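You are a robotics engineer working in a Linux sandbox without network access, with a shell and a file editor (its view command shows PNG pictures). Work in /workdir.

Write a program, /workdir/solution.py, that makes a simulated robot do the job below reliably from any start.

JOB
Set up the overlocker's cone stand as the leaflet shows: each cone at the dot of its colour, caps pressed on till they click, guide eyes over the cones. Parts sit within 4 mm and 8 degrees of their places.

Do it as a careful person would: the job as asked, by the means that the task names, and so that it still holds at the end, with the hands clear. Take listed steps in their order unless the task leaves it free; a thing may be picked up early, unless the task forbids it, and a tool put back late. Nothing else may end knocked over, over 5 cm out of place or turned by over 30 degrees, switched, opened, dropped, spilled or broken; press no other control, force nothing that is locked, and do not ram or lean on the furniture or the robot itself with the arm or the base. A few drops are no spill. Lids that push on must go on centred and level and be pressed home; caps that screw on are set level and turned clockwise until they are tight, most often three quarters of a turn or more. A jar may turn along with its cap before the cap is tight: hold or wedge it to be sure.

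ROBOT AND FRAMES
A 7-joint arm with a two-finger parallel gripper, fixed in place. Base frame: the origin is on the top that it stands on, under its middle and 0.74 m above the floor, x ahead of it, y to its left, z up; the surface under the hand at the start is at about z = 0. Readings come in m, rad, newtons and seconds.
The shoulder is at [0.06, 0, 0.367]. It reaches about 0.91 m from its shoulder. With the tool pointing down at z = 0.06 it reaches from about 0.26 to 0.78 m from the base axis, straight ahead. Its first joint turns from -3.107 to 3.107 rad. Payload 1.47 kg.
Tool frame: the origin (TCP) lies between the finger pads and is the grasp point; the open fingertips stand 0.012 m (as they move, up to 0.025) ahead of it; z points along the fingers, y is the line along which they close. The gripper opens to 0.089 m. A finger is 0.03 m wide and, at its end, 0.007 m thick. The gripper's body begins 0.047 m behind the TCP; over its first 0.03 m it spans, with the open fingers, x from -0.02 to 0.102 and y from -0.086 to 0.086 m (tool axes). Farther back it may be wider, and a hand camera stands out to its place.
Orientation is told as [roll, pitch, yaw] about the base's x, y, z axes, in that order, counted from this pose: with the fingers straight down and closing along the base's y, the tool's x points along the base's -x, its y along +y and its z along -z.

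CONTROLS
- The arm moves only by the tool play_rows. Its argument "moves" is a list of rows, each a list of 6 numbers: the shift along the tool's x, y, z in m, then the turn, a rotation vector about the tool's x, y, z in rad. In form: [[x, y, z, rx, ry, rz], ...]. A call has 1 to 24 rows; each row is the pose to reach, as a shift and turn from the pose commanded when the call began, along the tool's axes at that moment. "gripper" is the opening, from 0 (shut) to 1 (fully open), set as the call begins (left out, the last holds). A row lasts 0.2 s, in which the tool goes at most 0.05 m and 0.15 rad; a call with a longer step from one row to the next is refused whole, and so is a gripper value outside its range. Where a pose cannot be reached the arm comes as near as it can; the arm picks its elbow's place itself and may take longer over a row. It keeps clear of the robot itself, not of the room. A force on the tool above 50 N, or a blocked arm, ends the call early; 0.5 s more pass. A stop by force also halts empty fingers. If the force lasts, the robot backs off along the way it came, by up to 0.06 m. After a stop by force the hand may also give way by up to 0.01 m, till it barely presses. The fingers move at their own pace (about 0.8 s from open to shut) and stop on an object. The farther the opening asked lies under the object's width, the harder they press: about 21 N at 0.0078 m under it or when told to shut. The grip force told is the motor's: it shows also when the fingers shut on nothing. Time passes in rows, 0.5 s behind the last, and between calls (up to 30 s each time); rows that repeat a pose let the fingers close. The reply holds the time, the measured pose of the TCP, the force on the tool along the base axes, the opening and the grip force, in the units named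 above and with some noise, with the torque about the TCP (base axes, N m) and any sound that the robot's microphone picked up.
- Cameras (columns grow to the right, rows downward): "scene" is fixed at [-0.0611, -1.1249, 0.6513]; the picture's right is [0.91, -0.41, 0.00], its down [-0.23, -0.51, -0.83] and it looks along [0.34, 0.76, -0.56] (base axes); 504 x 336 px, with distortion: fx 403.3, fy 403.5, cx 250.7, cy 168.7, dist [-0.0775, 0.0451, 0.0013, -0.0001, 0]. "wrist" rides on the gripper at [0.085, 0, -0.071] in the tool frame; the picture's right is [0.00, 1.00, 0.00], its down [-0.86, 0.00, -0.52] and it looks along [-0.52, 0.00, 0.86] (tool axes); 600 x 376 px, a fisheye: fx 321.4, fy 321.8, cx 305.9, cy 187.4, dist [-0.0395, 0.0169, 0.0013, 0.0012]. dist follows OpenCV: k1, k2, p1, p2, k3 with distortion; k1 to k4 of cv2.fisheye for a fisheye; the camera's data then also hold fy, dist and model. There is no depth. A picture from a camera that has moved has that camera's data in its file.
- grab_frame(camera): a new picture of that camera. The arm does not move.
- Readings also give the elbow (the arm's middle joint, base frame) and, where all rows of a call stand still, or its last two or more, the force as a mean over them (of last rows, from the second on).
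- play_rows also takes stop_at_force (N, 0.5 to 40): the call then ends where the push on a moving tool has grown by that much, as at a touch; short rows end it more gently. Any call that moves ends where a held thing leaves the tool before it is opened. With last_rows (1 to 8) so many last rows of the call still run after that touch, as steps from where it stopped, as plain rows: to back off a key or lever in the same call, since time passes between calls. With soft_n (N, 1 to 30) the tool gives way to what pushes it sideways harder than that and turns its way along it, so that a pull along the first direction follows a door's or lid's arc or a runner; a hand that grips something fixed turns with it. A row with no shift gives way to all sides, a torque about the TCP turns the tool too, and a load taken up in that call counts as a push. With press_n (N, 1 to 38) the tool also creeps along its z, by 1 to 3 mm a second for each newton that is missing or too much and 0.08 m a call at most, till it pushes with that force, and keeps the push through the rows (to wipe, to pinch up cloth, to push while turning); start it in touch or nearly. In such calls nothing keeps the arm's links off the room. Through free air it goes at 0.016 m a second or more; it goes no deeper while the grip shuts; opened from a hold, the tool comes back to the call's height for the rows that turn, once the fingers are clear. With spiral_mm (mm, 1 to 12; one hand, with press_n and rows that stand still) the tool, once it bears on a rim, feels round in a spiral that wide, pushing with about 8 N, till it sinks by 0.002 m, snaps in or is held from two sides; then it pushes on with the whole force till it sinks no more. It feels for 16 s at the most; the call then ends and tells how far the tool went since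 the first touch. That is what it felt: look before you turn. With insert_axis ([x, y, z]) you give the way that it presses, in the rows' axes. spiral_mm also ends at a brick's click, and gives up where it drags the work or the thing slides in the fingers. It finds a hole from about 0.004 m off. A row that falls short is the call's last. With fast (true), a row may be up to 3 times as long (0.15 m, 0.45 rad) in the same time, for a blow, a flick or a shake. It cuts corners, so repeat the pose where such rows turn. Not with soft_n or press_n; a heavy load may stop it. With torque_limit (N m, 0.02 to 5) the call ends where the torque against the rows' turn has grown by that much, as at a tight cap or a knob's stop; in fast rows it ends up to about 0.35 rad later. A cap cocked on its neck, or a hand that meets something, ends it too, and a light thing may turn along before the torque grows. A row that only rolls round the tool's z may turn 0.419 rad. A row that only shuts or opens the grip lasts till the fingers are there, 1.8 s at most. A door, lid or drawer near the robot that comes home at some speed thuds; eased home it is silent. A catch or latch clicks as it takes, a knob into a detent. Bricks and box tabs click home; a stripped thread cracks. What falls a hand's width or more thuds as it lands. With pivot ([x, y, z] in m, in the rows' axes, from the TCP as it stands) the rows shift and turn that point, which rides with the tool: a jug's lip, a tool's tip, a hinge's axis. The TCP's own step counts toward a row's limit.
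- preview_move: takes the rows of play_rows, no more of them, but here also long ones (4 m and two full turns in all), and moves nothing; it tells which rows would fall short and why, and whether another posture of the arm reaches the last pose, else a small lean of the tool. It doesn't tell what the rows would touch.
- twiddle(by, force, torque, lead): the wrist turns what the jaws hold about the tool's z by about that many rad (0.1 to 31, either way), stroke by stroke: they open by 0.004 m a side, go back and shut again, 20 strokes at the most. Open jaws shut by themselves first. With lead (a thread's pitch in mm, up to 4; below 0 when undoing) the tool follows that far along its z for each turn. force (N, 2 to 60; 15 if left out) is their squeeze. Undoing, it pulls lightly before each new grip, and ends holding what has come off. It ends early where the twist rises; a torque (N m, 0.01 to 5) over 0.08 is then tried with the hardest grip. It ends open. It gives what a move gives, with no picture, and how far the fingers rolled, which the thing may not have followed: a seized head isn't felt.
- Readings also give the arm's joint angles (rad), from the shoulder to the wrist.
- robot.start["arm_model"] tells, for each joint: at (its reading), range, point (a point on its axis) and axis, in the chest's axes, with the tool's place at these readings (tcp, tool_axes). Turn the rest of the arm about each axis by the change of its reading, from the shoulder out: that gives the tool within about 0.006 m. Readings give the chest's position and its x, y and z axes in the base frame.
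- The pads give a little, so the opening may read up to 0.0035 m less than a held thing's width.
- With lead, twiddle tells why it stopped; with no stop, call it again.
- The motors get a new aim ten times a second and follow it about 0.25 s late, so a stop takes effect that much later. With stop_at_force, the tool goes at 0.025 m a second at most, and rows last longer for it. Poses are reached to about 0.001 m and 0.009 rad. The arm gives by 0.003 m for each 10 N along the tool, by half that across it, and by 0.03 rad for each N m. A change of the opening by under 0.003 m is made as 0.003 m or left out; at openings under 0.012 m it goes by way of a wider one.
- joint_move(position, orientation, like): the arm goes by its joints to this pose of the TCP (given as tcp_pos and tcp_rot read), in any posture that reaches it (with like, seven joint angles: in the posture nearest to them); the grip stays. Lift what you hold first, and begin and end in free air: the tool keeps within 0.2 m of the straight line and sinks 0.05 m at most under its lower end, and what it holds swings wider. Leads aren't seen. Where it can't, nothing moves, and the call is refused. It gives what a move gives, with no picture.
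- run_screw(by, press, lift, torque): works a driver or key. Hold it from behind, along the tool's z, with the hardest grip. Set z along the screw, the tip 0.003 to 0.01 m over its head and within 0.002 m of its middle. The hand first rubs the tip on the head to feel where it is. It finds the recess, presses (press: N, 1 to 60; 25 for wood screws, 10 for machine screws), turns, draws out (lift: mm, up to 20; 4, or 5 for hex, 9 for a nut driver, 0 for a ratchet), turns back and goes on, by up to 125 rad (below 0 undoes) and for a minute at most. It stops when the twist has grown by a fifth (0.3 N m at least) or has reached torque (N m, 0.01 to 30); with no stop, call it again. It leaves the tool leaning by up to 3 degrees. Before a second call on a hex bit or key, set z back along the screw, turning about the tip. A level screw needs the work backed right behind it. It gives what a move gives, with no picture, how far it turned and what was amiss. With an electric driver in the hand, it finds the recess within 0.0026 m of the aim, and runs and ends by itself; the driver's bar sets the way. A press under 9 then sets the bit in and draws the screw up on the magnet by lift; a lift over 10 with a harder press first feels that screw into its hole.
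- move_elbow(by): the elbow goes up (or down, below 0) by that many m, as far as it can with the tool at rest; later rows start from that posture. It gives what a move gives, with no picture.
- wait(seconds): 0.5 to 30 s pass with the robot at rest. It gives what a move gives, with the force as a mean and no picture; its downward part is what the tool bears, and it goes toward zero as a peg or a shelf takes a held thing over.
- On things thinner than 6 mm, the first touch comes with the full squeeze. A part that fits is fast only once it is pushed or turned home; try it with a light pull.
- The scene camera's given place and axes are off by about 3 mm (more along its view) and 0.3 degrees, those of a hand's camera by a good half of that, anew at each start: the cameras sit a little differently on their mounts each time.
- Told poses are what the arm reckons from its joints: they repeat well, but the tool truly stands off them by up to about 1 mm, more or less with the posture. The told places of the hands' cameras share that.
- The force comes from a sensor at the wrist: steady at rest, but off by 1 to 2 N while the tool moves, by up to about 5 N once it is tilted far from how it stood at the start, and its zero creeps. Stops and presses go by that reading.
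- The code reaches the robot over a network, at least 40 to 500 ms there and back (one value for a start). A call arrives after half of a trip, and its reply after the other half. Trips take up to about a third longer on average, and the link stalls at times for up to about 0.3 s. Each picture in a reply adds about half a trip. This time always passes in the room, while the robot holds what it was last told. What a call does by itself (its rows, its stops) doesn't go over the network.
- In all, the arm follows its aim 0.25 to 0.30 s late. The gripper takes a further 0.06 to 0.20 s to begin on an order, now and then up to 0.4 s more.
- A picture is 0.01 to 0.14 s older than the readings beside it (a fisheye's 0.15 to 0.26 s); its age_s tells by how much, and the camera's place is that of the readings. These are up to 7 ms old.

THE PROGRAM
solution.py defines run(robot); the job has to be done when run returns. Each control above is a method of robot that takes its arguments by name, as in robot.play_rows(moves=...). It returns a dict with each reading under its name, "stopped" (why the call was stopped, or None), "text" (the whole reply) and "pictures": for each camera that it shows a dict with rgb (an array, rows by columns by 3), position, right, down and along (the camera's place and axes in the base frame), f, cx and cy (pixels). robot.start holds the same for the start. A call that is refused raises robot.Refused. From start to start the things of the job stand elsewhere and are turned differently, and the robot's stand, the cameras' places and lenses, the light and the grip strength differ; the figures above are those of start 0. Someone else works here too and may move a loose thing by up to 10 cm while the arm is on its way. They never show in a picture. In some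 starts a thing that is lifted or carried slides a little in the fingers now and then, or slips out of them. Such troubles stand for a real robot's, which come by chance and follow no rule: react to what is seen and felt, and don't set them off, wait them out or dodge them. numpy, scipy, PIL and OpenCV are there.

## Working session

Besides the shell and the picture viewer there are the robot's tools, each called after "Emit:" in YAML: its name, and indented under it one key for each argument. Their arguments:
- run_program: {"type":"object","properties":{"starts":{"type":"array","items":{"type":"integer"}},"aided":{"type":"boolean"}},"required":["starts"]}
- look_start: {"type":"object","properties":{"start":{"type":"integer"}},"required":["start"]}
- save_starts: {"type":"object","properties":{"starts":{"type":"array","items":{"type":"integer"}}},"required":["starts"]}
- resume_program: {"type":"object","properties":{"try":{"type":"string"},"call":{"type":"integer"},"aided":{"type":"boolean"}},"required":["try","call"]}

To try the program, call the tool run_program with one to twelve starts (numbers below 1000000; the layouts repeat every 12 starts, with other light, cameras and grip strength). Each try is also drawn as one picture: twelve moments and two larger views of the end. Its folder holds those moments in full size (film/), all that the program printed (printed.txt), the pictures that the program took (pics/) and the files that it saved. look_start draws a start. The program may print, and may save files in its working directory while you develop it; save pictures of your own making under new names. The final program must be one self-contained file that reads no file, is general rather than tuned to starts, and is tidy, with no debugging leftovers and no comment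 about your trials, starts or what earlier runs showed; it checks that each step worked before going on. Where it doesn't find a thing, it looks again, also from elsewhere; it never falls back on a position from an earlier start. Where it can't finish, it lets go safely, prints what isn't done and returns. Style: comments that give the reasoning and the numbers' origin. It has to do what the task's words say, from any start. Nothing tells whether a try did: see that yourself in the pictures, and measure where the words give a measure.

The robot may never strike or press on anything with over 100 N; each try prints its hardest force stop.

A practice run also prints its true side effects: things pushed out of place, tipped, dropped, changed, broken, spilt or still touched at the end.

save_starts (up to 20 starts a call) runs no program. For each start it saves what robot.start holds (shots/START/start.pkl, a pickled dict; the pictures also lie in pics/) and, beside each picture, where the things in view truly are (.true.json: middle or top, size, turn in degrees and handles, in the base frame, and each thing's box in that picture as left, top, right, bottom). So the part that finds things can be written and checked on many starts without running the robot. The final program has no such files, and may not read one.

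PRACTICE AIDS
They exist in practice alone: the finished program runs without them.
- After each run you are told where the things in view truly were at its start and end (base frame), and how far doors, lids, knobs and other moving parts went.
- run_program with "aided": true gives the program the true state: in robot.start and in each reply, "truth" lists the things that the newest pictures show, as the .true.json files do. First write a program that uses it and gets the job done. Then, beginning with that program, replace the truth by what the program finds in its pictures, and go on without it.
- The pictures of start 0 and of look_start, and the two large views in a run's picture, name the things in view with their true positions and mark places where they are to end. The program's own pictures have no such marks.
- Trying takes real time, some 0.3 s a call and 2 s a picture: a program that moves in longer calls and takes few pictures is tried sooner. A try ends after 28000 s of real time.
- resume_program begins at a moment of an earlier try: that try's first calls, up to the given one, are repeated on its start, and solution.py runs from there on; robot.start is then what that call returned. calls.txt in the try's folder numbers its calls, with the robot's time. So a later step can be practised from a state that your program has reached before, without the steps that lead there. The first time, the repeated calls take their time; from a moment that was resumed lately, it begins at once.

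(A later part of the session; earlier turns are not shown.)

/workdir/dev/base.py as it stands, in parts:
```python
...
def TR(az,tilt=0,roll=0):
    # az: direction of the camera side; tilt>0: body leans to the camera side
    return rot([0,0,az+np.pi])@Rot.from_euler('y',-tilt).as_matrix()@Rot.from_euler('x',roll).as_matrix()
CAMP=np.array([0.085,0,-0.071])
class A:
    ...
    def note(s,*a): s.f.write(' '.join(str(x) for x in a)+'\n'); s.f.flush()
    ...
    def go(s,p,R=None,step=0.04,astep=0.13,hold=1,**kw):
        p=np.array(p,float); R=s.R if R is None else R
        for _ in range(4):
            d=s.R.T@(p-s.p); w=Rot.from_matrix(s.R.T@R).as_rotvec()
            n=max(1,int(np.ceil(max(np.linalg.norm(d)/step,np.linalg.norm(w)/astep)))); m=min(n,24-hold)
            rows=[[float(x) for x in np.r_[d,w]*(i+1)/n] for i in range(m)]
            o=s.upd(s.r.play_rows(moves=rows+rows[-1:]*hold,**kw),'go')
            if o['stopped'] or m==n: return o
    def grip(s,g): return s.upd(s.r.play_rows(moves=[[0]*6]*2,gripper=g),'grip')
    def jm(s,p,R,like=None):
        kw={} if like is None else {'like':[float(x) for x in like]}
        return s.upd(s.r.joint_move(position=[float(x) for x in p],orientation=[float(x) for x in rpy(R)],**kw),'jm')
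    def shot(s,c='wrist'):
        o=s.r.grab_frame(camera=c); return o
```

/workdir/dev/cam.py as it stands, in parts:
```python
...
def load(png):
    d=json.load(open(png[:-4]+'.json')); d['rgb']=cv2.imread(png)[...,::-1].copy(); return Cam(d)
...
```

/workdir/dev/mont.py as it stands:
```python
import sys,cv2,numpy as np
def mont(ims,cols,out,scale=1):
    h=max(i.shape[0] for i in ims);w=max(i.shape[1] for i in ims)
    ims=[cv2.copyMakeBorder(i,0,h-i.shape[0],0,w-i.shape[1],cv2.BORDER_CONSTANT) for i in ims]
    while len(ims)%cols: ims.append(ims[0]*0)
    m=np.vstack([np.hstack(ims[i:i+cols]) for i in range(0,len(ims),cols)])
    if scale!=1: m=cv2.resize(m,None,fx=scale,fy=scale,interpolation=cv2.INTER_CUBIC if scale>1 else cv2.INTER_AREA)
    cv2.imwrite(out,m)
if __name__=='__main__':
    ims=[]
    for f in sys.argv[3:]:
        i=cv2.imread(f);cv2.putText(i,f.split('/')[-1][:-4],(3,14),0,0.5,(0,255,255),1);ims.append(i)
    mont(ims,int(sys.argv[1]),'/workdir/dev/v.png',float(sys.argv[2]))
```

```bash
cd /workdir; cut -c1-230 runs/004_start0/log.txt | sed 's/, /,/g' | awk 'NR<=14{print;next}{print $1,$2,$3,$4,$5,$6,$9,$10,$11,$12}'; python3 dev/mont.py 3 1.2 $(ls runs/004_start0/pics/*scene.png | tail -n +2)
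```

```text
start 0.0 [0.1883,-0.4926,0.3444] [0.002,0.0,-0.002] [0.0,0.0,0.0] 0.0888 0.0 [-1.283,0.122,-0.035,1.843,0.003,1.18,1.824] None {}
go 1.4 [0.1498,-0.5499,0.4005] [0.003,0.0,-0.002] [0.1,-0.1,-0.2] 0.0888 0.2 [-1.337,0.279,-0.087,1.478,0.024,1.389,1.717] None {}
go 3.2 [0.1076,-0.6605,0.3984] [0.0,0.002,-0.3] [-0.2,-0.1,0.1] 0.0888 0.1 [-1.47,0.965,-0.145,0.375,0.12,1.803,1.918] None {'out of reach,approached as far as the arm can': 'row 4 (row 4: the arm is stretched; short 
grip 5.4 [0.1077,-0.6604,0.3996] [-0.002,0.0,-0.3] [0.0,-0.1,0.1] 0.0 16.8 [-1.468,0.96,-0.145,0.382,0.12,1.801,1.918] None {'mean force': [0.01,-0.06,0.04]}
grip 8.2 [0.1077,-0.6604,0.3995] [-0.002,0.002,-0.3] [0.0,-0.1,0.1] 0.0888 0.1 [-1.468,0.96,-0.145,0.382,0.12,1.801,1.918] None {'mean force': [-0.04,-0.03,0.04]}
go 10.9 [0.1,-0.6598,0.3597] [0.002,0.0,-1.351] [0.1,-0.2,0.2] 0.0888 0.0 [-1.393,0.77,-0.246,0.852,0.173,1.538,2.913] None {}
jm 14.6 [0.1001,-0.6601,0.3604] [0.0,-0.002,1.225] [-0.1,0.0,0.1] 0.0888 0.0 [-1.485,0.766,-0.052,0.84,0.037,1.538,0.391] None {}
go 16.1 [0.0995,-0.6593,0.3595] [0.002,-0.073,1.225] [0.0,-0.2,0.1] 0.0888 0.0 [-1.515,1.021,-0.033,0.375,0.058,1.812,0.394] None {'out of reach,approached as far as the arm can': 'row 2 (row 2: the arm is stretched; 
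grip 17.9 [0.0997,-0.6587,0.3595] [0.002,-0.075,1.225] [-0.3,-0.3,0.1] 0.0487 0.1 [-1.515,1.019,-0.033,0.38,0.056,1.812,0.394] None {'mean force': [-0.27,-0.31,0.05]}
grip 20.0 [0.0997,-0.6587,0.3595] [0.002,-0.075,1.225] [-0.2,-0.3,0.0] 0.0149 0.0 [-1.515,1.019,-0.033,0.38,0.056,1.812,0.394] None {'mean force': [-0.29,-0.31,0.04]}
go 24.2 [0.1001,-0.6602,0.36] [0.6,0.002,2.786] [-0.3,-0.2,-0.1] 0.0149 0.1 [-1.484,0.295,0.026,1.78,-0.499,0.572,-0.75] None {}
go 26.4 [0.0999,-0.6602,0.3597] [0.0,0.004,2.791] [-0.1,0.1,0.2] 0.0149 0.0 [-1.576,0.759,0.134,0.857,-0.091,1.527,-1.124] None {}
go 29.1 [0.029,-0.4492,0.3001] [-0.002,0.0,1.644] [-0.2,-0.2,0.1] 0.0149 0.0 [-1.632,-0.035,-0.007,2.159,0.002,1.018,-0.143] None {}
go 31.4 [0.0288,-0.4503,0.0407] [0.001,0.0,1.646] [-0.2,-0.1,0.2] 0.0149 0.0 [-1.644,0.546,0.003,2.286,-0.009,0.309,-0.136] None {}
grip 33.2 [0.0288,-0.4503,0.0408] [0.001,0.0,1.646] [-0.2,-0.2,0.3] 0.0888 None {'mean force': [-0.21,-0.06,0.36]}
go 35.6 [0.029,-0.4509,0.0213] [0.0,0.0,1.646] [0.1,-0.6,0.4] 0.0888 stopped in row 9:
wait 36.8 [0.0291,-0.4508,0.0213] [0.0,0.0,1.646] [0.0,-0.7,0.4] 0.0888 None {'mean force': [-0.05,-0.73,0.35]}
go 37.9 [0.0308,-0.4496,0.0346] [0.0,0.0,1.637] [-0.1,-0.1,-0.2] 0.0888 None {}  
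grip 39.5 [0.0308,-0.4495,0.0346] [0.0,0.0,1.637] [-0.1,-0.2,0.0] 0.0708 None {'mean force': [-0.12,-0.07,0.0]}
go 41.3 [0.0297,-0.4499,0.0247] [0.0,0.0,1.637] [0.0,-0.2,0.3] 0.0708 stopped in row 6:
wait 42.5 [0.0298,-0.4498,0.0247] [0.0,0.0,1.637] [-0.2,-0.1,0.2] 0.0708 None {'mean force': [-0.13,-0.21,0.2]}
go 43.6 [0.0306,-0.45,0.0347] [0.0,-0.002,1.646] [0.1,-0.2,-0.1] 0.0708 None {}  
grip 45.1 [0.0305,-0.4501,0.0346] [0.0,-0.002,1.646] [0.0,0.0,0.2] 0.0528 None {'mean force': [0.01,0.03,0.11]}
go 47.0 [0.0304,-0.4507,0.0242] [0.0,-0.002,1.646] [-0.4,-0.4,-0.2] 0.0528 stopped in row 6:
wait 48.2 [0.0305,-0.4506,0.0242] [0.0,-0.002,1.646] [-0.2,-0.4,-0.2] 0.0528 None {'mean force': [-0.23,-0.34,-0.07]}
go 49.3 [0.03,-0.4492,0.0353] [0.004,0.005,1.637] [-0.1,0.3,0.0] 0.0528 None {}  
grip 50.6 [0.03,-0.4493,0.0353] [0.004,0.005,1.637] [0.0,0.1,0.1] 0.036 None {'mean force': [-0.01,0.08,0.24]}
go 52.5 [0.03,-0.4501,0.0242] [0.004,0.005,1.637] [0.0,-0.3,0.8] 0.036 stopped in row 6:
wait 53.7 [0.03,-0.4499,0.0243] [0.004,0.005,1.637] [-0.1,-0.4,0.7] 0.036 None {'mean force': [-0.12,-0.52,0.77]}
go 54.8 [0.0295,-0.4495,0.0351] [-0.002,-0.003,1.646] [0.0,-0.1,-0.1] 0.036 None {}  
grip 56.3 [0.0295,-0.4496,0.0351] [-0.002,-0.003,1.646] [-0.1,0.1,0.1] 0.018 None {'mean force': [-0.04,0.01,-0.01]}
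go 58.1 [0.03,-0.4498,0.0248] [0.0,-0.001,1.646] [0.2,-0.2,0.4] 0.018 stopped in row 5:
wait 59.3 [0.03,-0.4496,0.0248] [-0.002,-0.003,1.646] [0.3,-0.4,0.1] 0.018 None {'mean force': [0.19,-0.36,0.13]}
go 60.4 [0.03,-0.4503,0.0348] [0.0,-0.004,1.637] [0.1,-0.1,0.2] 0.018 None {}  
grip 61.7 [0.03,-0.4504,0.0348] [-0.002,-0.004,1.637] [0.1,0.0,0.2] 0.0 None {'mean force': [0.07,-0.16,0.3]}
go 63.5 [0.03,-0.4507,0.024] [-0.002,-0.004,1.637] [-0.2,0.7,1.2] 0.0 stopped in row 6:
wait 64.8 [0.03,-0.4507,0.024] [-0.002,-0.004,1.637] [-0.1,0.0,0.2] 0.0 None {'mean force': [-0.09,-0.07,0.29]}
go 65.9 [0.0301,-0.4494,0.0348] [0.004,0.003,1.646] [0.2,0.1,-0.3] 0.0 None {}  
small steps        
go 67.0 [0.0298,-0.4501,0.0346] [-0.002,-0.004,1.637] [0.4,0.2,0.1] 0.0 None {}  
go 68.1 [0.0297,-0.4501,0.0355] [0.003,0.003,1.646] [-0.1,0.3,0.0] 0.0 None {}  
go 69.2 [0.0301,-0.4501,0.0351] [0.0,0.0,1.641] [0.1,-0.1,0.2] 0.0 None {}  
go 70.4 [0.0302,-0.4502,0.0351] [0.0,0.0,1.641] [0.2,-0.1,0.2] 0.0 None {}  
dx 71.5 [0.0302,-0.4502,0.0351] [0.0,0.0,1.641] [0.0,0.2,0.1] 0.0 None {}  
dx 72.6 [0.0302,-0.4502,0.0351] [0.0,0.0,1.641] [0.2,-0.2,0.0] 0.0 None {}  
dx 73.8 [0.0302,-0.4502,0.0351] [0.0,0.0,1.641] [0.2,0.1,0.1] 0.0 None {}  
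dx 74.9 [0.0301,-0.451,0.0347] [0.0,0.0,1.641] [-0.1,0.0,-0.6] 0.0 None {}  
dx 76.0 [0.0301,-0.4511,0.0349] [0.0,0.0,1.641] [0.0,-0.3,-0.6] 0.0 None {}  
dx 77.1 [0.0301,-0.4511,0.0349] [0.0,0.0,1.641] [0.0,-0.1,-0.6] 0.0 None {}  
dx 78.2 [0.0307,-0.4501,0.0347] [0.0,0.0,1.641] [0.1,0.1,-0.3] 0.0 None {}  
dx 79.4 [0.0307,-0.4502,0.0347] [0.0,0.0,1.641] [0.4,0.1,-0.3] 0.0 None {}  
dx 80.5 [0.0307,-0.4502,0.0347] [0.0,0.0,1.641] [0.2,0.1,-0.4] 0.0 None {}  
dy 81.6 [0.0297,-0.4494,0.0348] [0.0,0.0,1.641] [0.0,0.2,0.2] 0.0 None {}  
dy 82.7 [0.0297,-0.4494,0.0348] [0.0,0.0,1.641] [0.1,0.2,0.3] 0.0 None {}  
dy 83.9 [0.0297,-0.4494,0.0348] [0.0,0.0,1.641] [0.1,0.1,0.3] 0.0 None {}  
dy 85.0 [0.0297,-0.4495,0.0348] [0.0,0.0,1.641] [0.1,0.1,0.2] 0.0 None {}  
dy 86.1 [0.0297,-0.4495,0.0348] [0.0,0.0,1.641] [0.1,0.1,0.1] 0.0 None {}  
dy 87.2 [0.0297,-0.4494,0.0348] [0.0,0.0,1.641] [0.2,0.2,0.0] 0.0 None {}  
dy 88.4 [0.0297,-0.4494,0.0348] [0.0,0.0,1.641] [0.0,-0.1,0.2] 0.0 None {}  
dy 89.5 [0.0297,-0.4494,0.0348] [0.0,0.0,1.641] [0.2,0.2,0.1] 0.0 None {}  
dy 90.6 [0.0306,-0.45,0.0346] [0.0,0.0,1.641] [0.2,0.1,-0.1] 0.0 None {}  
```

View /workdir/dev/v.png

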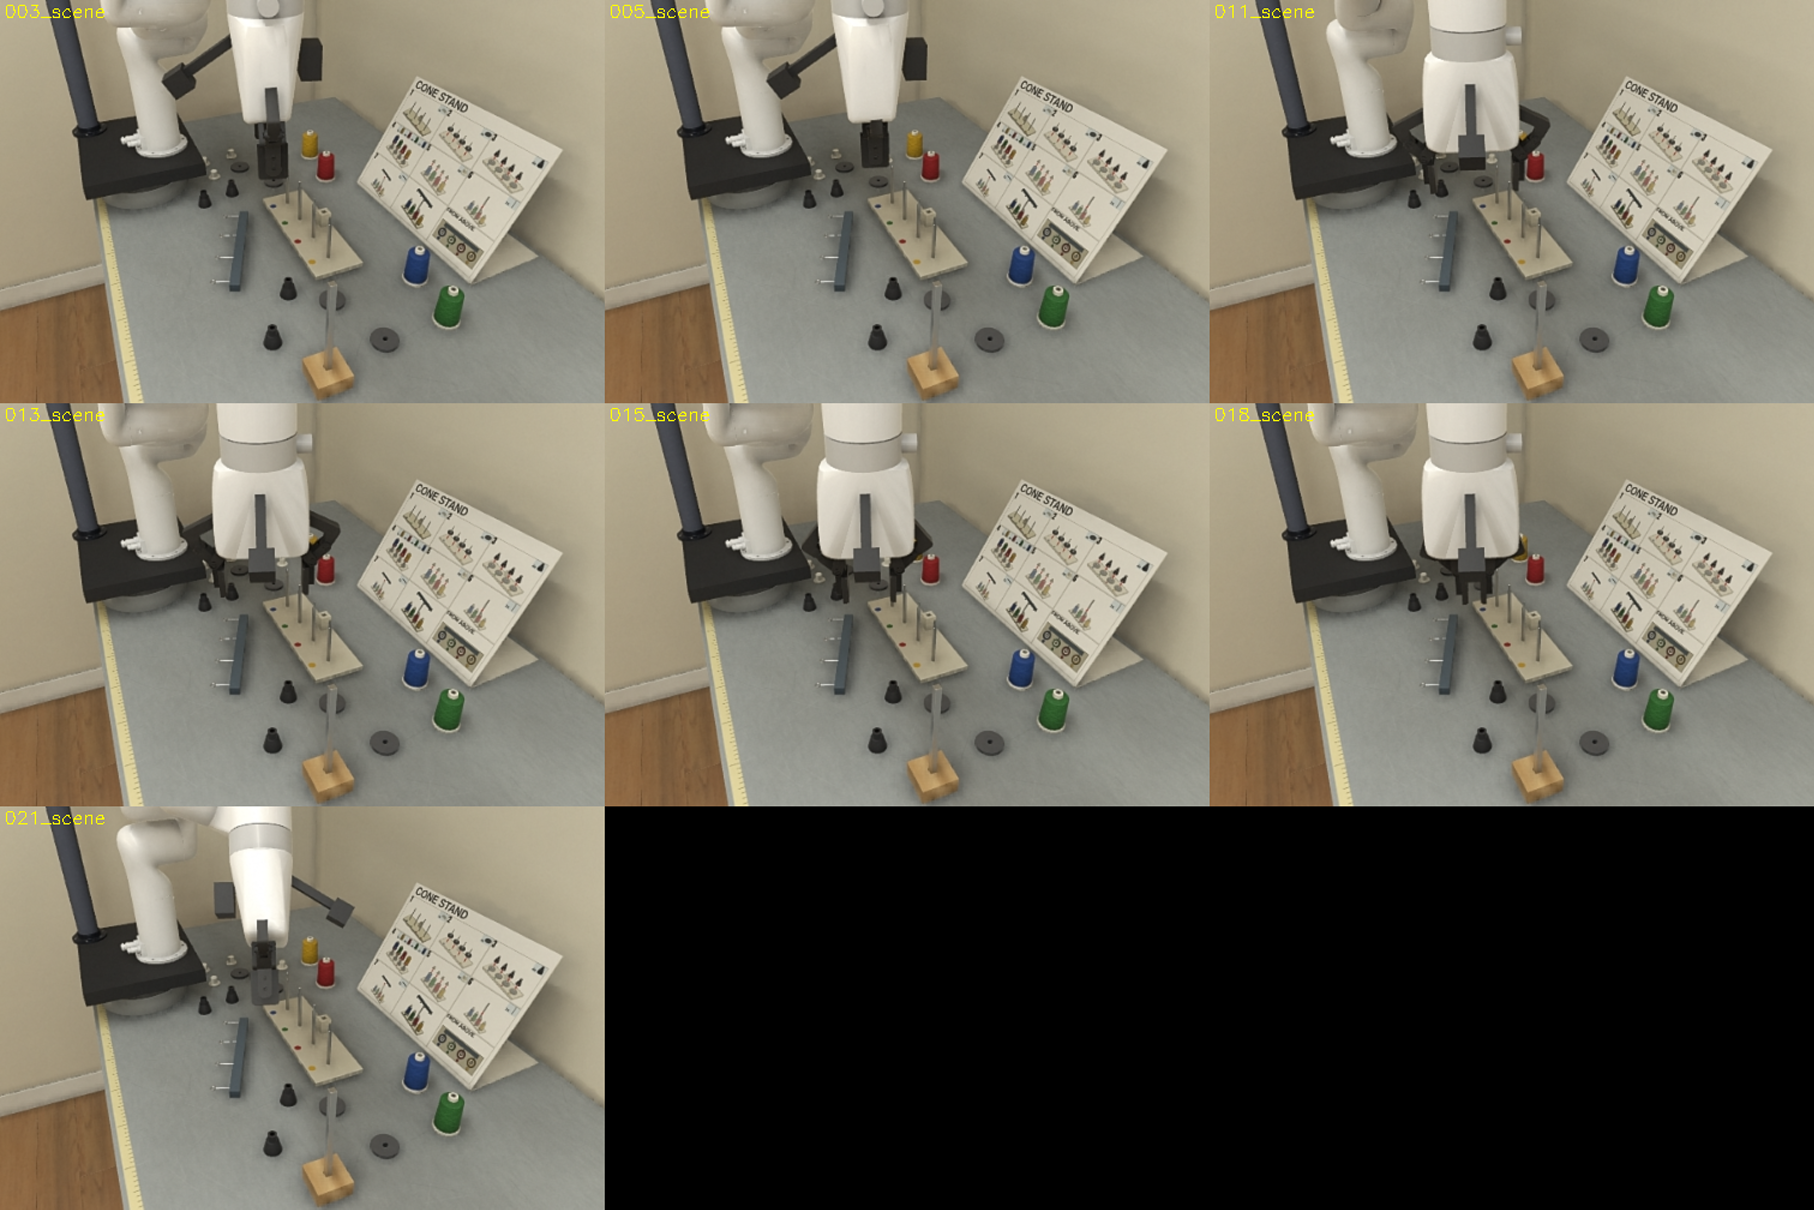

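```bash
cd /workdir; cat dev/base.py > solution.py; cat >> solution.py <<'EOF'
def run(robot):
    a=A(robot); rng=np.random.default_rng(0)
    a.jm([0.2,-0.45,0.30],TR(-1.2),[-1.2,0,0,2,0,1,0]); a.go([0.2,-0.45,0.2],TR(-1.2))
    rec=[]; cum=np.zeros(6)
    def step(tag,rows):
        nonlocal cum
        rows=[[float(x) for x in r] for r in rows]
        o=robot.play_rows(moves=rows); cum=cum+np.array(rows[-1])
        rec.append((tag,cum.copy(),o['tcp_pos'],o['tcp_rot'],o['joint angles'],o['t']))
    step('zero',[[0]*6]*2)
    for i in range(12):
        d=np.r_[rng.normal(size=3)*0.01,0,0,0]
        step('rep',[d,np.zeros(6),np.zeros(6)])
    for i in range(20):
        e=np.r_[0.0002,0,0,0,0,0]; step('sweepx',[[0,0,-0.01,0,0,0],e,e])
    for i in range(20):
        e=np.r_[0,0.0002,0,0,0,0]; step('sweepy',[[0,0,-0.01,0,0,0],e,e])
    for i in range(20):
        e=np.r_[-0.0002,0,0,0,0,0]; step('smallx',[e,e])
    for i in range(20):
        e=np.r_[0,-0.0002,0,0,0,0]; step('smally',[e,e])
    for i in range(20):
        e=np.r_[0,0,0.0015,0,0,0]; step('z',[e,e])
    for i in range(12):
        e=np.r_[0,0,0,0,0,0.002]; step('yaw',[e,e])
    pickle.dump(rec,open('rec.pkl','wb'))
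EOF
```

```text
(no output)
```

Emit:
run_program:
  starts: [0]

```text
start 0: the program ran to its end; ended at 156 s after 127 calls; force stops 0; side effects: none; picture: runs/005_start0/film.png
truly, at the start (base frame, m): felt pad middle [0.31, -0.124, 0.004], turned -84.0 degrees; cone holder middle [0.196, -0.13, 0.019], turned -74.0 degrees; thread cone middle [0.434, -0.571, 0.038], turned -67.0 degrees; felt pad middle [0.256, -0.56, 0.004], turned -80.0 degrees; cone holder middle [0.189, -0.51, 0.019], turned -78.0 degrees; thread cone middle [0.423, -0.684, 0.038], turned -102.0 degrees; felt pad middle [0.253, -0.017, 0.004], turned -67.0 degrees; cone holder middle [0.121, -0.15, 0.019], turned -77.0 degrees; thread cone middle [0.444, -0.154, 0.038], turned -120.0 degrees; felt pad middle [0.296, -0.681, 0.004], turned -91.0 degrees; cone holder middle [0.12, -0.607, 0.019], turned -57.0 degrees; thread cone middle [0.457, -0.027, 0.038], turned -72.0 degrees; mast middle [0.172, -0.709, 0.106], turned -91.0 degrees; thread guide bar middle [0.126, -0.343, 0.009], turned -113.0 degrees; cone cap middle [0.177, -0.034, 0.01], turned -94.0 degrees; cone cap middle [0.17, 0.045, 0.01], turned -64.0 degrees
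truly, at the end (base frame, m): cone holder middle [0.196, -0.13, 0.019], turned -74.0 degrees; thread cone middle [0.434, -0.571, 0.038], turned -67.0 degrees; felt pad middle [0.256, -0.56, 0.004], turned -80.0 degrees; cone holder middle [0.189, -0.51, 0.019], turned -78.0 degrees; thread cone middle [0.423, -0.684, 0.038], turned -102.0 degrees; felt pad middle [0.253, -0.017, 0.004], turned -67.0 degrees; cone holder middle [0.121, -0.15, 0.019], turned -77.0 degrees; thread cone middle [0.444, -0.154, 0.038], turned -120.0 degrees; felt pad middle [0.296, -0.681, 0.004], turned -91.0 degrees; cone holder middle [0.12, -0.607, 0.019], turned -57.0 degrees; thread cone middle [0.457, -0.027, 0.038], turned -72.0 degrees; mast middle [0.172, -0.709, 0.106], turned -91.0 degrees; thread guide bar middle [0.126, -0.343, 0.009], turned -113.0 degrees; cone cap middle [0.177, -0.034, 0.01], turned -94.0 degrees; cone cap middle [0.17, 0.045, 0.01], turned -64.0 degrees; cone cap middle [0.251, 0.059, 0.01], turned -61.0 degrees
```

```bash
cd /workdir; cd dev; python3 -c "
from base import *
rec=pickle.load(open('../runs/005_start0/rec.pkl','rb'))
R=TR(-1.2);p0=np.array([0.2,-0.45,0.2])
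import itertools
for tag,g in itertools.groupby(rec,key=lambda r:r[0]):
    print(tag)
    for t,c,p,r,q,tt in g:
        print(np.round(c[:3]*1e3,1),np.round((R.T@(np.array(p)-p0)-c[:3])*1e3,1),np.round((np.array(p)-p0)*1e3,1),np.round(np.degrees(r),1), np.round(np.degrees(q),1) if t in ('smally','rep') else '')
" | sed 's/  */ /g;s/\[ /[/g;s/ \]/]/g'
```

```text
zero
[0. 0. 0.] [-0.2 -0.2 -0.3] [0.1 0.2 0.3] [0. 0. 111.3] 
rep
[0. 0. 0.] [-0.1 -0.5 0.3] [0.4 0.3 -0.3] [0. 0. 111.3] [-71.3 10.7 -1.4 126.6 0.3 42.7 -4.2]
[0. 0. 0.] [-0.5 -0.4 0.3] [0.2 0.6 -0.3] [0. 0. 111.3] [-71.2 10.6 -1.4 126.7 0.3 42.7 -4.2]
[0. 0. 0.] [-0.2 0. -0.1] [-0.1 0.2 0.1] [0. 0. 111.3] [-71. 10.6 -1.7 126.6 0.4 42.8 -4.3]
[0. 0. 0.] [-0.2 -0.2 0.2] [0.1 0.2 -0.2] [0. 0. 111.3] [-70.8 10.6 -1.9 126.6 0.5 42.7 -4.3]
[0. 0. 0.] [0.2 -0.5 0.3] [0.5 0. -0.3] [0. 0. 111.3] [-70.5 10.7 -2.2 126.5 0.6 42.8 -4.4]
[0. 0. 0.] [0.5 0.1 0.] [0.1 -0.5 0.] [0. 0. 111.3] [-70.4 10.7 -2.4 126.5 0.6 42.8 -4.4]
[0. 0. 0.] [0.1 -0.1 0.3] [0.1 -0.1 -0.3] [0. 0. 111.3] [-70.2 10.7 -2.5 126.6 0.6 42.7 -4.5]
[0. 0. 0.] [-0.1 -0.5 0.4] [0.4 0.3 -0.4] [0. 0. 111.3] [-70. 10.6 -2.7 126.7 0.7 42.7 -4.4]
[0. 0. 0.] [-0.1 0.3 0.2] [-0.3 0. -0.2] [0. 0. 111.3] [-70. 10.7 -2.8 126.6 0.7 42.7 -4.5]
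[0. 0. 0.] [-0. 0.6 -0.1] [-0.6 -0.2 0.1] [0. 0. 111.3] [-69.8 10.6 -3. 126.6 0.8 42.8 -4.6]
[0. 0. 0.] [0. -0.1 0.1] [0.1 0. -0.1] [0. 0. 111.3] [-69.6 10.7 -3.1 126.5 0.8 42.8 -4.5]
[0. 0. 0.] [-0.2 0.2 0.3] [-0.3 0.1 -0.3] [0. 0. 111.3] [-69.6 10.7 -3.2 126.6 0.8 42.7 -4.6]
sweepx
[0.2 0. 0.] [-0.1 -0.4 0.2] [0.4 0.1 -0.2] [0. 0. 111.3] 
[0.4 0. 0.] [-0.2 0.1 0.] [0. -0.2 0.] [0. 0. 111.3] 
[0.6 0. 0.] [0.2 0.1 -0.1] [0.2 -0.8 0.1] [0. 0. 111.3] 
[0.8 0. 0.] [-0.2 0. 0.2] [0.2 -0.6 -0.2] [0. 0. 111.3] 
[1. 0. 0.] [0.4 -0.1 0.3] [0.6 -1.3 -0.3] [0. 0. 111.3] 
[1.2 0. 0.] [-0.1 -0.2 0.4] [0.6 -1. -0.4] [0. 0. 111.3] 
[1.4 0. 0.] [0.1 -0.4 -0.3] [0.9 -1.3 0.3] [0. 0. 111.3] 
[1.6 0. 0.] [-0.2 -0.2 0.1] [0.7 -1.2 -0.1] [0. 0. 111.3] 
[1.8 0. 0.] [0.2 -0.6 -0.7] [1.3 -1.6 0.7] [0. 0. 111.3] 
[2. 0. 0.] [0.7 -0.2 -0.1] [1.2 -2.4 0.1] [0. 0. 111.3] 
[2.2 0. 0.] [-0.4 0.1 0.2] [0.5 -1.7 -0.2] [0.1 0. 111.3] 
[2.4 0. 0.] [-0.2 -0.5 0.] [1.3 -1.9 0.] [0. 0. 111.3] 
[2.6 0. 0.] [-0.2 -0.3 0.2] [1.1 -2.1 -0.2] [0. 0. 111.3] 
[2.8 0. 0.] [0.5 0. -0.3] [1.2 -3.1 0.3] [0. 0. 111.3] 
[3. 0. 0.] [0.2 0.1 0.1] [1.1 -3. -0.1] [0. 0. 111.3] 
[3.2 0. 0.] [0.3 -0.1 0.3] [1.3 -3.2 -0.3] [0. 0. 111.3] 
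[3.4 0. 0.] [0. -0.3 -0.4] [1.5 -3.1 0.4] [0. 0. 111.3] 
[3.6 0. 0.] [-0.2 -0.3 0.4] [1.5 -3.1 -0.4] [0. 0. 111.3] 
[3.8 0. 0.] [0.4 -0.1 0.1] [1.6 -3.9 -0.1] [0. 0. 111.3] 
[4. 0. 0.] [0.4 -0.1 -0.3] [1.7 -4.1 0.3] [0. 0. 111.3] 
sweepy
[4. 0.2 0.] [0.1 -0.4 0.2] [1.7 -3.7 -0.2] [0. 0. 111.3] 
[4. 0.4 0.] [0.3 -0.8 0.2] [1.9 -3.9 -0.2] [0. 0. 111.3] 
[4. 0.6 0.] [0.1 0. 0.] [0.9 -4. 0.] [0. 0. 111.3] 
[4. 0.8 0.] [0.5 -0.2 0.2] [1.1 -4.4 -0.2] [0. 0. 111.3] 
[4. 1. 0.] [0.3 0.4 -0.1] [0.3 -4.5 0.1] [0. 0.1 111.3] 
[4. 1.2 0.] [-0.1 -0.1 0.4] [0.4 -4. -0.4] [0. 0. 111.3] 
[4. 1.4 0.] [0.1 0.2 0.4] [0. -4.4 -0.4] [0. 0. 111.3] 
[4. 1.6 0.] [-0.1 -0.1 0.1] [0. -4.2 -0.1] [0. 0. 111.3] 
[4. 1.8 0.] [0.5 -0.2 -0.1] [0.2 -4.8 0.1] [0. 0. 111.3] 
[4. 2. 0.] [-0.1 -0.2 -0.1] [-0.3 -4.3 0.1] [0. 0. 111.3] 
[4. 2.2 0.] [-0.3 -0.3 -0.1] [-0.4 -4.1 0.1] [0. 0. 111.3] 
[4. 2.4 0.] [-0.2 -0.4 0.] [-0.5 -4.3 0.] [0. 0. 111.3] 
[4. 2.6 0.] [0.4 -0.5 -0.3] [-0.4 -4.9 0.3] [0. 0. 111.3] 
[4. 2.8 0.] [-0.3 -0.2 0.3] [-1.1 -4.4 -0.3] [0. 0. 111.3] 
[4. 3. 0.] [-0.2 -0. 0.3] [-1.4 -4.6 -0.3] [0. 0. 111.3] 
[4. 3.2 0.] [-0.2 -0.2 0.5] [-1.4 -4.6 -0.5] [0. 0. 111.3] 
[4. 3.4 0.] [-0. -0. -0.4] [-1.7 -4.9 0.4] [0. 0. 111.3] 
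[4. 3.6 0.] [0.1 -0.1 0.6] [-1.8 -5.1 -0.6] [0. 0. 111.3] 
[4. 3.8 0.] [0.4 -0.3 0.3] [-1.7 -5.4 -0.3] [0. 0. 111.3] 
[4. 4. 0.] [-0.1 0.5 -0.1] [-2.8 -5.3 0.1] [0. 0. 111.3] 
smallx
[3.8 4. 0.] [0.1 0.3 -0.1] [-2.6 -5.2 0.1] [0. 0. 111.3] 
[3.6 4. 0.] [0.3 0.3 -0.1] [-2.6 -5.2 0.1] [0. 0. 111.3] 
[3.4 4. 0.] [0.5 0.3 -0.1] [-2.6 -5.2 0.1] [0. 0. 111.3] 
[3.2 4. 0.] [-0.2 -0.6 -0.1] [-2.1 -4. 0.1] [0. 0. 111.3] 
[3. 4. 0.] [0. -0.5 -0.1] [-2.2 -4.1 0.1] [0. 0. 111.3] 
[2.8 4. 0.] [0.2 -0.5 -0.1] [-2.2 -4.1 0.1] [0. 0. 111.3] 
[2.6 4. 0.] [0.4 -0.5 -0.1] [-2.2 -4.1 0.1] [0. 0. 111.3] 
[2.4 4. 0.] [-0.1 0.5 0.] [-3.3 -3.8 0.] [0. 0. 111.3] 
[2.2 4. 0.] [0.2 0.4 0.] [-3.2 -3.8 0.] [0. 0. 111.3] 
[2. 4. 0.] [0.4 0.4 0.] [-3.2 -3.8 0.] [0. 0. 111.3] 
[1.8 4. 0.] [-0.2 -0.6 -0.1] [-2.6 -2.7 0.1] [0. 0. 111.3] 
[1.6 4. 0.] [-0.1 -0.5 -0.1] [-2.7 -2.7 0.1] [0. 0. 111.3] 
[1.4 4. 0.] [0.1 -0.5 -0.1] [-2.7 -2.7 0.1] [0. 0. 111.3] 
[1.2 4. 0.] [0.3 -0.5 -0.1] [-2.7 -2.7 0.1] [0. 0. 111.3] 
[1. 4. 0.] [-0.1 0.4 0.1] [-3.8 -2.4 -0.1] [0. 0. 111.3] 
[0.8 4. 0.] [0.1 0.3 0.2] [-3.7 -2.4 -0.2] [0. 0. 111.3] 
[0.6 4. 0.] [0.3 0.3 0.1] [-3.7 -2.4 -0.1] [0. 0. 111.3] 
[0.4 4. 0.] [-0.2 -0.7 0.1] [-3. -1.4 -0.1] [0. 0. 111.3] 
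[0.2 4. 0.] [0.1 -0.6 0.1] [-3.1 -1.5 -0.1] [0. 0. 111.3] 
[-0. 4. 0.] [0.3 -0.6 0.1] [-3.1 -1.5 -0.1] [0. 0. 111.3] 
smally
[-0. 3.8 0.] [0.3 -0.4 0.1] [-3.1 -1.5 -0.1] [0. 0. 111.3] [-68.5 10.7 -4.7 126.5 1.2 42.8 -5.3]
[-0. 3.6 0.] [0.3 -0.2 0.1] [-3.1 -1.5 -0.1] [0. 0. 111.3] [-68.5 10.7 -4.7 126.5 1.2 42.8 -5.3]
[-0. 3.4 0.] [0.3 0. 0.1] [-3.1 -1.5 -0.1] [0. 0. 111.3] [-68.5 10.7 -4.7 126.5 1.2 42.8 -5.3]
[-0. 3.2 0.] [0.3 0.2 0.1] [-3.1 -1.5 -0.1] [0. 0. 111.3] [-68.5 10.7 -4.7 126.5 1.2 42.8 -5.3]
[-0. 3. 0.] [-0.5 -0.1 0.1] [-2.9 -0.6 -0.1] [0. 0. 111.3] [-68.4 10.6 -4.7 126.6 1.2 42.8 -5.2]
[-0. 2.8 0.] [-0.4 0.2 0.1] [-3. -0.7 -0.1] [0. 0. 111.3] [-68.5 10.6 -4.7 126.6 1.2 42.8 -5.2]
[-0. 2.6 0.] [0.5 -0.5 0.1] [-1.8 -1.2 -0.1] [0. 0. 111.3] [-68.4 10.7 -4.7 126.5 1.2 42.8 -5.1]
[-0. 2.4 0.] [0.4 -0.1 0.1] [-2. -1.2 -0.1] [0. 0. 111.3] [-68.4 10.7 -4.7 126.5 1.2 42.8 -5.2]
[-0. 2.2 0.] [0.4 0. 0.1] [-1.9 -1.2 -0.1] [0. 0. 111.3] [-68.4 10.7 -4.7 126.5 1.2 42.8 -5.2]
[-0. 2. 0.] [0.4 0.3 0.1] [-2. -1.2 -0.1] [0. 0. 111.3] [-68.4 10.7 -4.7 126.5 1.2 42.8 -5.2]
[-0. 1.8 0.] [0.4 0.5 0.1] [-2. -1.2 -0.1] [0. 0. 111.3] [-68.4 10.7 -4.7 126.5 1.2 42.8 -5.2]
[-0. 1.6 0.] [-0.4 -0.3 0.1] [-1.4 -0.1 -0.1] [0. 0. 111.3] [-68.3 10.6 -4.6 126.7 1.2 42.7 -5.1]
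[-0. 1.4 0.] [-0.4 0.1 0.1] [-1.5 -0.2 -0.1] [0. 0. 111.3] [-68.3 10.6 -4.6 126.6 1.2 42.8 -5.1]
[-0. 1.2 0.] [0.5 -0.5 0.2] [-0.5 -0.7 -0.2] [0. 0. 111.3] [-68.3 10.7 -4.6 126.5 1.2 42.8 -5.]
[-0. 1. 0.] [0.4 -0.2 0.2] [-0.6 -0.7 -0.2] [0. 0. 111.3] [-68.3 10.7 -4.6 126.5 1.2 42.8 -5.]
[-0. 0.8 0.] [0.4 0.1 0.2] [-0.7 -0.7 -0.2] [0. 0. 111.3] [-68.3 10.7 -4.6 126.5 1.2 42.8 -5.]
[-0. 0.6 0.] [0.4 0.3 0.2] [-0.7 -0.7 -0.2] [0. 0. 111.3] [-68.3 10.7 -4.6 126.5 1.2 42.8 -5.]
[-0. 0.4 0.] [0.4 0.5 0.2] [-0.7 -0.7 -0.2] [0. 0. 111.3] [-68.3 10.7 -4.6 126.5 1.2 42.8 -5.]
[-0. 0.2 0.] [-0.5 -0.2 0.3] [-0.2 0.5 -0.3] [0. 0. 111.3] [-68.2 10.6 -4.6 126.7 1.2 42.7 -4.9]
[-0. -0. 0.] [-0.5 0.1 0.3] [-0.3 0.4 -0.3] [0. 0. 111.3] [-68.2 10.6 -4.6 126.7 1.2 42.7 -4.9]
z
[-0. -0. 1.5] [-0.1 0.1 0.4] [-0.1 0.1 -1.9] [0. 0. 111.3] 
[-0. -0. 3.] [-0.4 0.1 -0.1] [-0.2 0.3 -2.9] [0. 0. 111.3] 
[-0. -0. 4.5] [0.2 0.2 0.7] [-0.1 -0.2 -5.2] [0. 0. 111.3] 
[-0. -0. 6.] [0.3 0.1 0.2] [0. -0.3 -6.2] [0. 0. 111.3] 
[-0. -0. 7.5] [0. -0.3 -0.3] [0.3 0.1 -7.2] [0. 0. 111.3] 
[-0. -0. 9.] [-0.1 -0.3 0.7] [0.2 0.2 -9.7] [0. 0. 111.3] 
[-0. -0. 10.5] [-0.1 -0. 0.] [0. 0.1 -10.5] [0. 0. 111.3] 
[-0. -0. 12.] [-0.2 -0.2 0.6] [0.1 0.3 -12.6] [0. 0. 111.3] 
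[-0. -0. 13.5] [-0.2 -0.2 0.2] [0.1 0.3 -13.7] [0. 0. 111.3] 
[-0. -0. 15.] [-0.1 -0.4 -0.1] [0.3 0.2 -14.9] [0. 0. 111.3] 
[-0. -0. 16.5] [-0. -0.2 0.4] [0.2 0.1 -16.9] [0. 0. 111.3] 
[-0. -0. 18.] [0.1 -0.3 -0.4] [0.3 0. -17.6] [0. 0. 111.3] 
[-0. -0. 19.5] [0.4 -0.2 0.7] [0.3 -0.3 -20.2] [0. 0. 111.3] 
[-0. -0. 21.] [0.2 -0.2 0.1] [0.3 -0.1 -21.1] [0. 0. 111.3] 
[-0. -0. 22.5] [0.3 -0.2 -0.3] [0.3 -0.2 -22.2] [0. 0. 111.3] 
[-0. -0. 24.] [0.2 -0.2 0.2] [0.3 -0.1 -24.2] [0. 0. 111.3] 
[-0. -0. 25.5] [0.1 -0.5 -0.3] [0.5 0.1 -25.2] [0. 0. 111.3] 
[-0. -0. 27.] [-0.1 -0.1 0.4] [0.1 0.1 -27.4] [0. 0. 111.3] 
[-0. -0. 28.5] [0.3 -0.4 -0.3] [0.5 -0.1 -28.2] [0. 0. 111.3] 
[-0. -0. 30.] [0. -0.3 0.6] [0.3 0.1 -30.6] [0. 0. 111.3] 
yaw
[-0. -0. 30.] [0. -0.3 0.4] [0.3 0.1 -30.4] [0. 0. 111.3] 
[-0. -0. 30.] [0. -0.3 0.4] [0.3 0.1 -30.4] [0. 0. 110.8] 
[-0. -0. 30.] [0. -0.3 0.4] [0.3 0.1 -30.4] [0. 0. 110.8] 
[-0. -0. 30.] [0. -0.3 0.4] [0.3 0.1 -30.4] [0. 0. 110.8] 
[-0. -0. 30.] [0. -0.3 0.4] [0.3 0.1 -30.4] [0. 0. 110.8] 
[-0. -0. 30.] [0. -0.3 0.5] [0.3 0.1 -30.5] [0. 0. 110.3] 
[-0. -0. 30.] [0. -0.3 0.5] [0.3 0.1 -30.5] [0. 0. 110.3] 
[-0. -0. 30.] [0. -0.3 0.5] [0.3 0.1 -30.5] [0. 0. 110.3] 
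[-0. -0. 30.] [0. -0.3 0.5] [0.3 0.1 -30.5] [0. 0. 110.3] 
[-0. -0. 30.] [0. -0.3 0.5] [0.3 0.1 -30.5] [0. 0. 110.3] 
[-0. -0. 30.] [0. -0.3 0.5] [0.3 0.1 -30.5] [0. 0. 109.8] 
[-0. -0. 30.] [0. -0.3 0.5] [0.3 0.1 -30.5] [0. 0. 109.8] 
```

```bash
cd /workdir; cat dev/base.py > solution.py; cat >> solution.py <<'EOF'
def run(robot):
    a=A(robot)
    def via(t,d,az,tilt,h=0.25):
        R=TR(az,tilt)
        c=np.array(t)-R@np.array([-0.5164,0,0.8564])*d; p=c-R@CAMP
        a.note('via',t,p)
        a.go([a.p[0],a.p[1],max(h,a.p[2])]); a.go([p[0],p[1],max(h,p[2])],R); a.go(p,R,hold=3); a.shot()
    a.jm([0.3,-0.35,0.33],TR(-0.3,-0.5),[-1.0,0,0,2,0,1,-0.5])
    via((0.30,-0.35,0.02),0.26,0,-0.54)
    via((0.30,-0.35,0.05),0.19,0,0.1)
    via((0.30,-0.26,0.05),0.17,0.9,0.2)
    via((0.30,-0.44,0.05),0.17,-1.3,0.1)
    via((0.444,-0.154,0.05),0.16,1.2,0.0)
    via((0.444,-0.154,0.07),0.13,0.0,-0.54)
    via((0.457,-0.027,0.04),0.16,1.2,0.35)
    via((0.374,-0.024,0.01),0.13,0.0,-0.54)
    via((0.374,-0.024,0.01),0.13,1.4,0.0)
    via((0.374,-0.024,0.01),0.14,1.4,0.3)
    a.go([0.4,-0.1,0.26],TR(0)); a.go([0.3,-0.3,0.26],TR(-1.0))
    via((0.126,-0.343,0.01),0.18,-0.4,-0.54)
    via((0.126,-0.343,0.01),0.17,-1.97,0.0)
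    via((0.126,-0.343,0.01),0.17,-3.3,0.1)
    a.go([0.15,-0.4,0.3],TR(-2.4)); a.go([0.15,-0.5,0.3],TR(-1.4))
    via((0.172,-0.709,0.12),0.25,-1.4,-0.8,0.3)
    via((0.172,-0.709,0.12),0.24,0.2,-0.1,0.3)
    a.go([a.p[0],a.p[1],0.33]); a.go([0.2,-0.5,0.33],TR(-1.4))
    a.go([0.1,-0.5,0.15],TR(-1.4))
    a.go([0.03,-0.6,0.05],TR(-1.5))
    for g in (1,0.8,0.6):
        a.grip(g); a.shot(); a.go([0.03,-0.6,0.0],step=0.003,stop_at_force=3); a.go([0.03,-0.6,0.035],TR(-1.5))
    for g in (0.4,0.25,0.12,0):
        a.grip(g); a.shot()
EOF
```

```text
(no output)
```

Emit:
run_program:
  starts: [0]

```text
start 0: the program ran to its end; ended at 150 s after 89 calls; force stops 0; side effects: none; picture: runs/006_start0/film.png
truly, at the start (base frame, m): felt pad middle [0.31, -0.124, 0.004], turned -84.0 degrees; cone holder middle [0.196, -0.13, 0.019], turned -74.0 degrees; thread cone middle [0.434, -0.571, 0.038], turned -67.0 degrees; felt pad middle [0.256, -0.56, 0.004], turned -80.0 degrees; cone holder middle [0.189, -0.51, 0.019], turned -78.0 degrees; thread cone middle [0.423, -0.684, 0.038], turned -102.0 degrees; felt pad middle [0.253, -0.017, 0.004], turned -67.0 degrees; cone holder middle [0.121, -0.15, 0.019], turned -77.0 degrees; thread cone middle [0.444, -0.154, 0.038], turned -120.0 degrees; felt pad middle [0.296, -0.681, 0.004], turned -91.0 degrees; cone holder middle [0.12, -0.607, 0.019], turned -57.0 degrees; thread cone middle [0.457, -0.027, 0.038], turned -72.0 degrees; mast middle [0.172, -0.709, 0.106], turned -91.0 degrees; thread guide bar middle [0.126, -0.343, 0.009], turned -113.0 degrees; cone cap middle [0.177, -0.034, 0.01], turned -94.0 degrees; cone cap middle [0.17, 0.045, 0.01], turned -64.0 degrees
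truly, at the end (base frame, m): felt pad middle [0.31, -0.124, 0.004], turned -84.0 degrees; cone holder middle [0.196, -0.13, 0.019], turned -74.0 degrees; thread cone middle [0.434, -0.571, 0.038], turned -67.0 degrees; felt pad middle [0.256, -0.56, 0.004], turned -80.0 degrees; cone holder middle [0.189, -0.51, 0.019], turned -78.0 degrees; thread cone middle [0.423, -0.684, 0.038], turned -102.0 degrees; felt pad middle [0.253, -0.017, 0.004], turned -67.0 degrees; thread cone middle [0.444, -0.154, 0.038], turned -120.0 degrees; felt pad middle [0.296, -0.681, 0.004], turned -91.0 degrees; cone holder middle [0.12, -0.607, 0.019], turned -57.0 degrees; thread cone middle [0.457, -0.027, 0.038], turned -72.0 degrees; mast middle [0.172, -0.709, 0.106], turned -91.0 degrees; thread guide bar middle [0.126, -0.343, 0.009], turned -113.0 degrees; cone cap middle [0.177, -0.034, 0.01], turned -94.0 degrees; cone cap middle [0.17, 0.045, 0.01], turned -64.0 degrees; cone cap middle [0.251, 0.059, 0.01], turned -61.0 degrees
```

```bash
cd /workdir; grep -E "stopped|reach" runs/006_start0/log.txt | cut -c1-200; python3 dev/mont.py 3 1 $(ls runs/006_start0/pics/*wrist.png | tail -n +2 | head -15); ls runs/006_start0/pics/*wrist.png | xargs -n1 basename | tail -7 | tr '\n' ' '
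```

```text
go 60.6 [0.3399, -0.0242, 0.2361] [0.001, 0.536, -3.136] [0.3, 0.0, -0.6] 0.0888 0.1 [0.641, -1.826, -1.255, 3.161, -1.573, 1.391, 0.644] None {'out of reach, approached as far as the arm can': 'row 1
go 116.9 [0.1945, -0.699, 0.2993] [0.038, 0.133, -3.042] [0.0, 0.1, 0.2] 0.0888 0.1 [1.517, -1.248, -1.862, 0.398, -1.061, 1.689, -1.316] None {'out of reach, approached as far as the arm can': 'row 1
go 117.8 [0.1945, -0.6984, 0.2889] [0.03, 0.129, -3.019] [-0.2, 0.1, -0.1] 0.0888 0.1 [1.541, -1.267, -1.878, 0.361, -1.058, 1.693, -1.354] None {'out of reach, approached as far as the arm can': 'row
go 119.4 [0.1943, -0.6959, 0.2975] [0.03, 0.127, -3.021] [0.2, 0.2, 0.0] 0.0888 0.0 [1.501, -1.208, -2.03, 0.454, -0.888, 1.653, -1.339] None {'out of reach, approached as far as the arm can': 'row 1 
go 131.7 [0.0305, -0.6001, 0.0126] [0.0, 0.0, 1.64] [-0.2, 0.4, 0.4] 0.0888 0.1 [0.894, -1.185, -2.337, 1.534, -1.033, 0.892, 0.435] stopped in row 15: the force on the tool changed by as much as was 
go 136.9 [0.0299, -0.6004, 0.0184] [0.0, 0.0, 1.64] [-0.5, 0.2, 0.6] 0.0708 0.1 [0.888, -1.176, -2.327, 1.538, -1.028, 0.902, 0.433] stopped in row 8: the force on the tool changed by as much as was a
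go 141.9 [0.0297, -0.5996, 0.0227] [0.001, 0.002, 1.64] [-0.3, 0.2, 0.2] 0.0528 0.0 [0.881, -1.168, -2.321, 1.546, -1.028, 0.906, 0.435] stopped in row 6: the force on the tool changed by as much as w
089_wrist.png 094_wrist.png 098_wrist.png 103_wrist.png 105_wrist.png 107_wrist.png 110_wrist.png 
```

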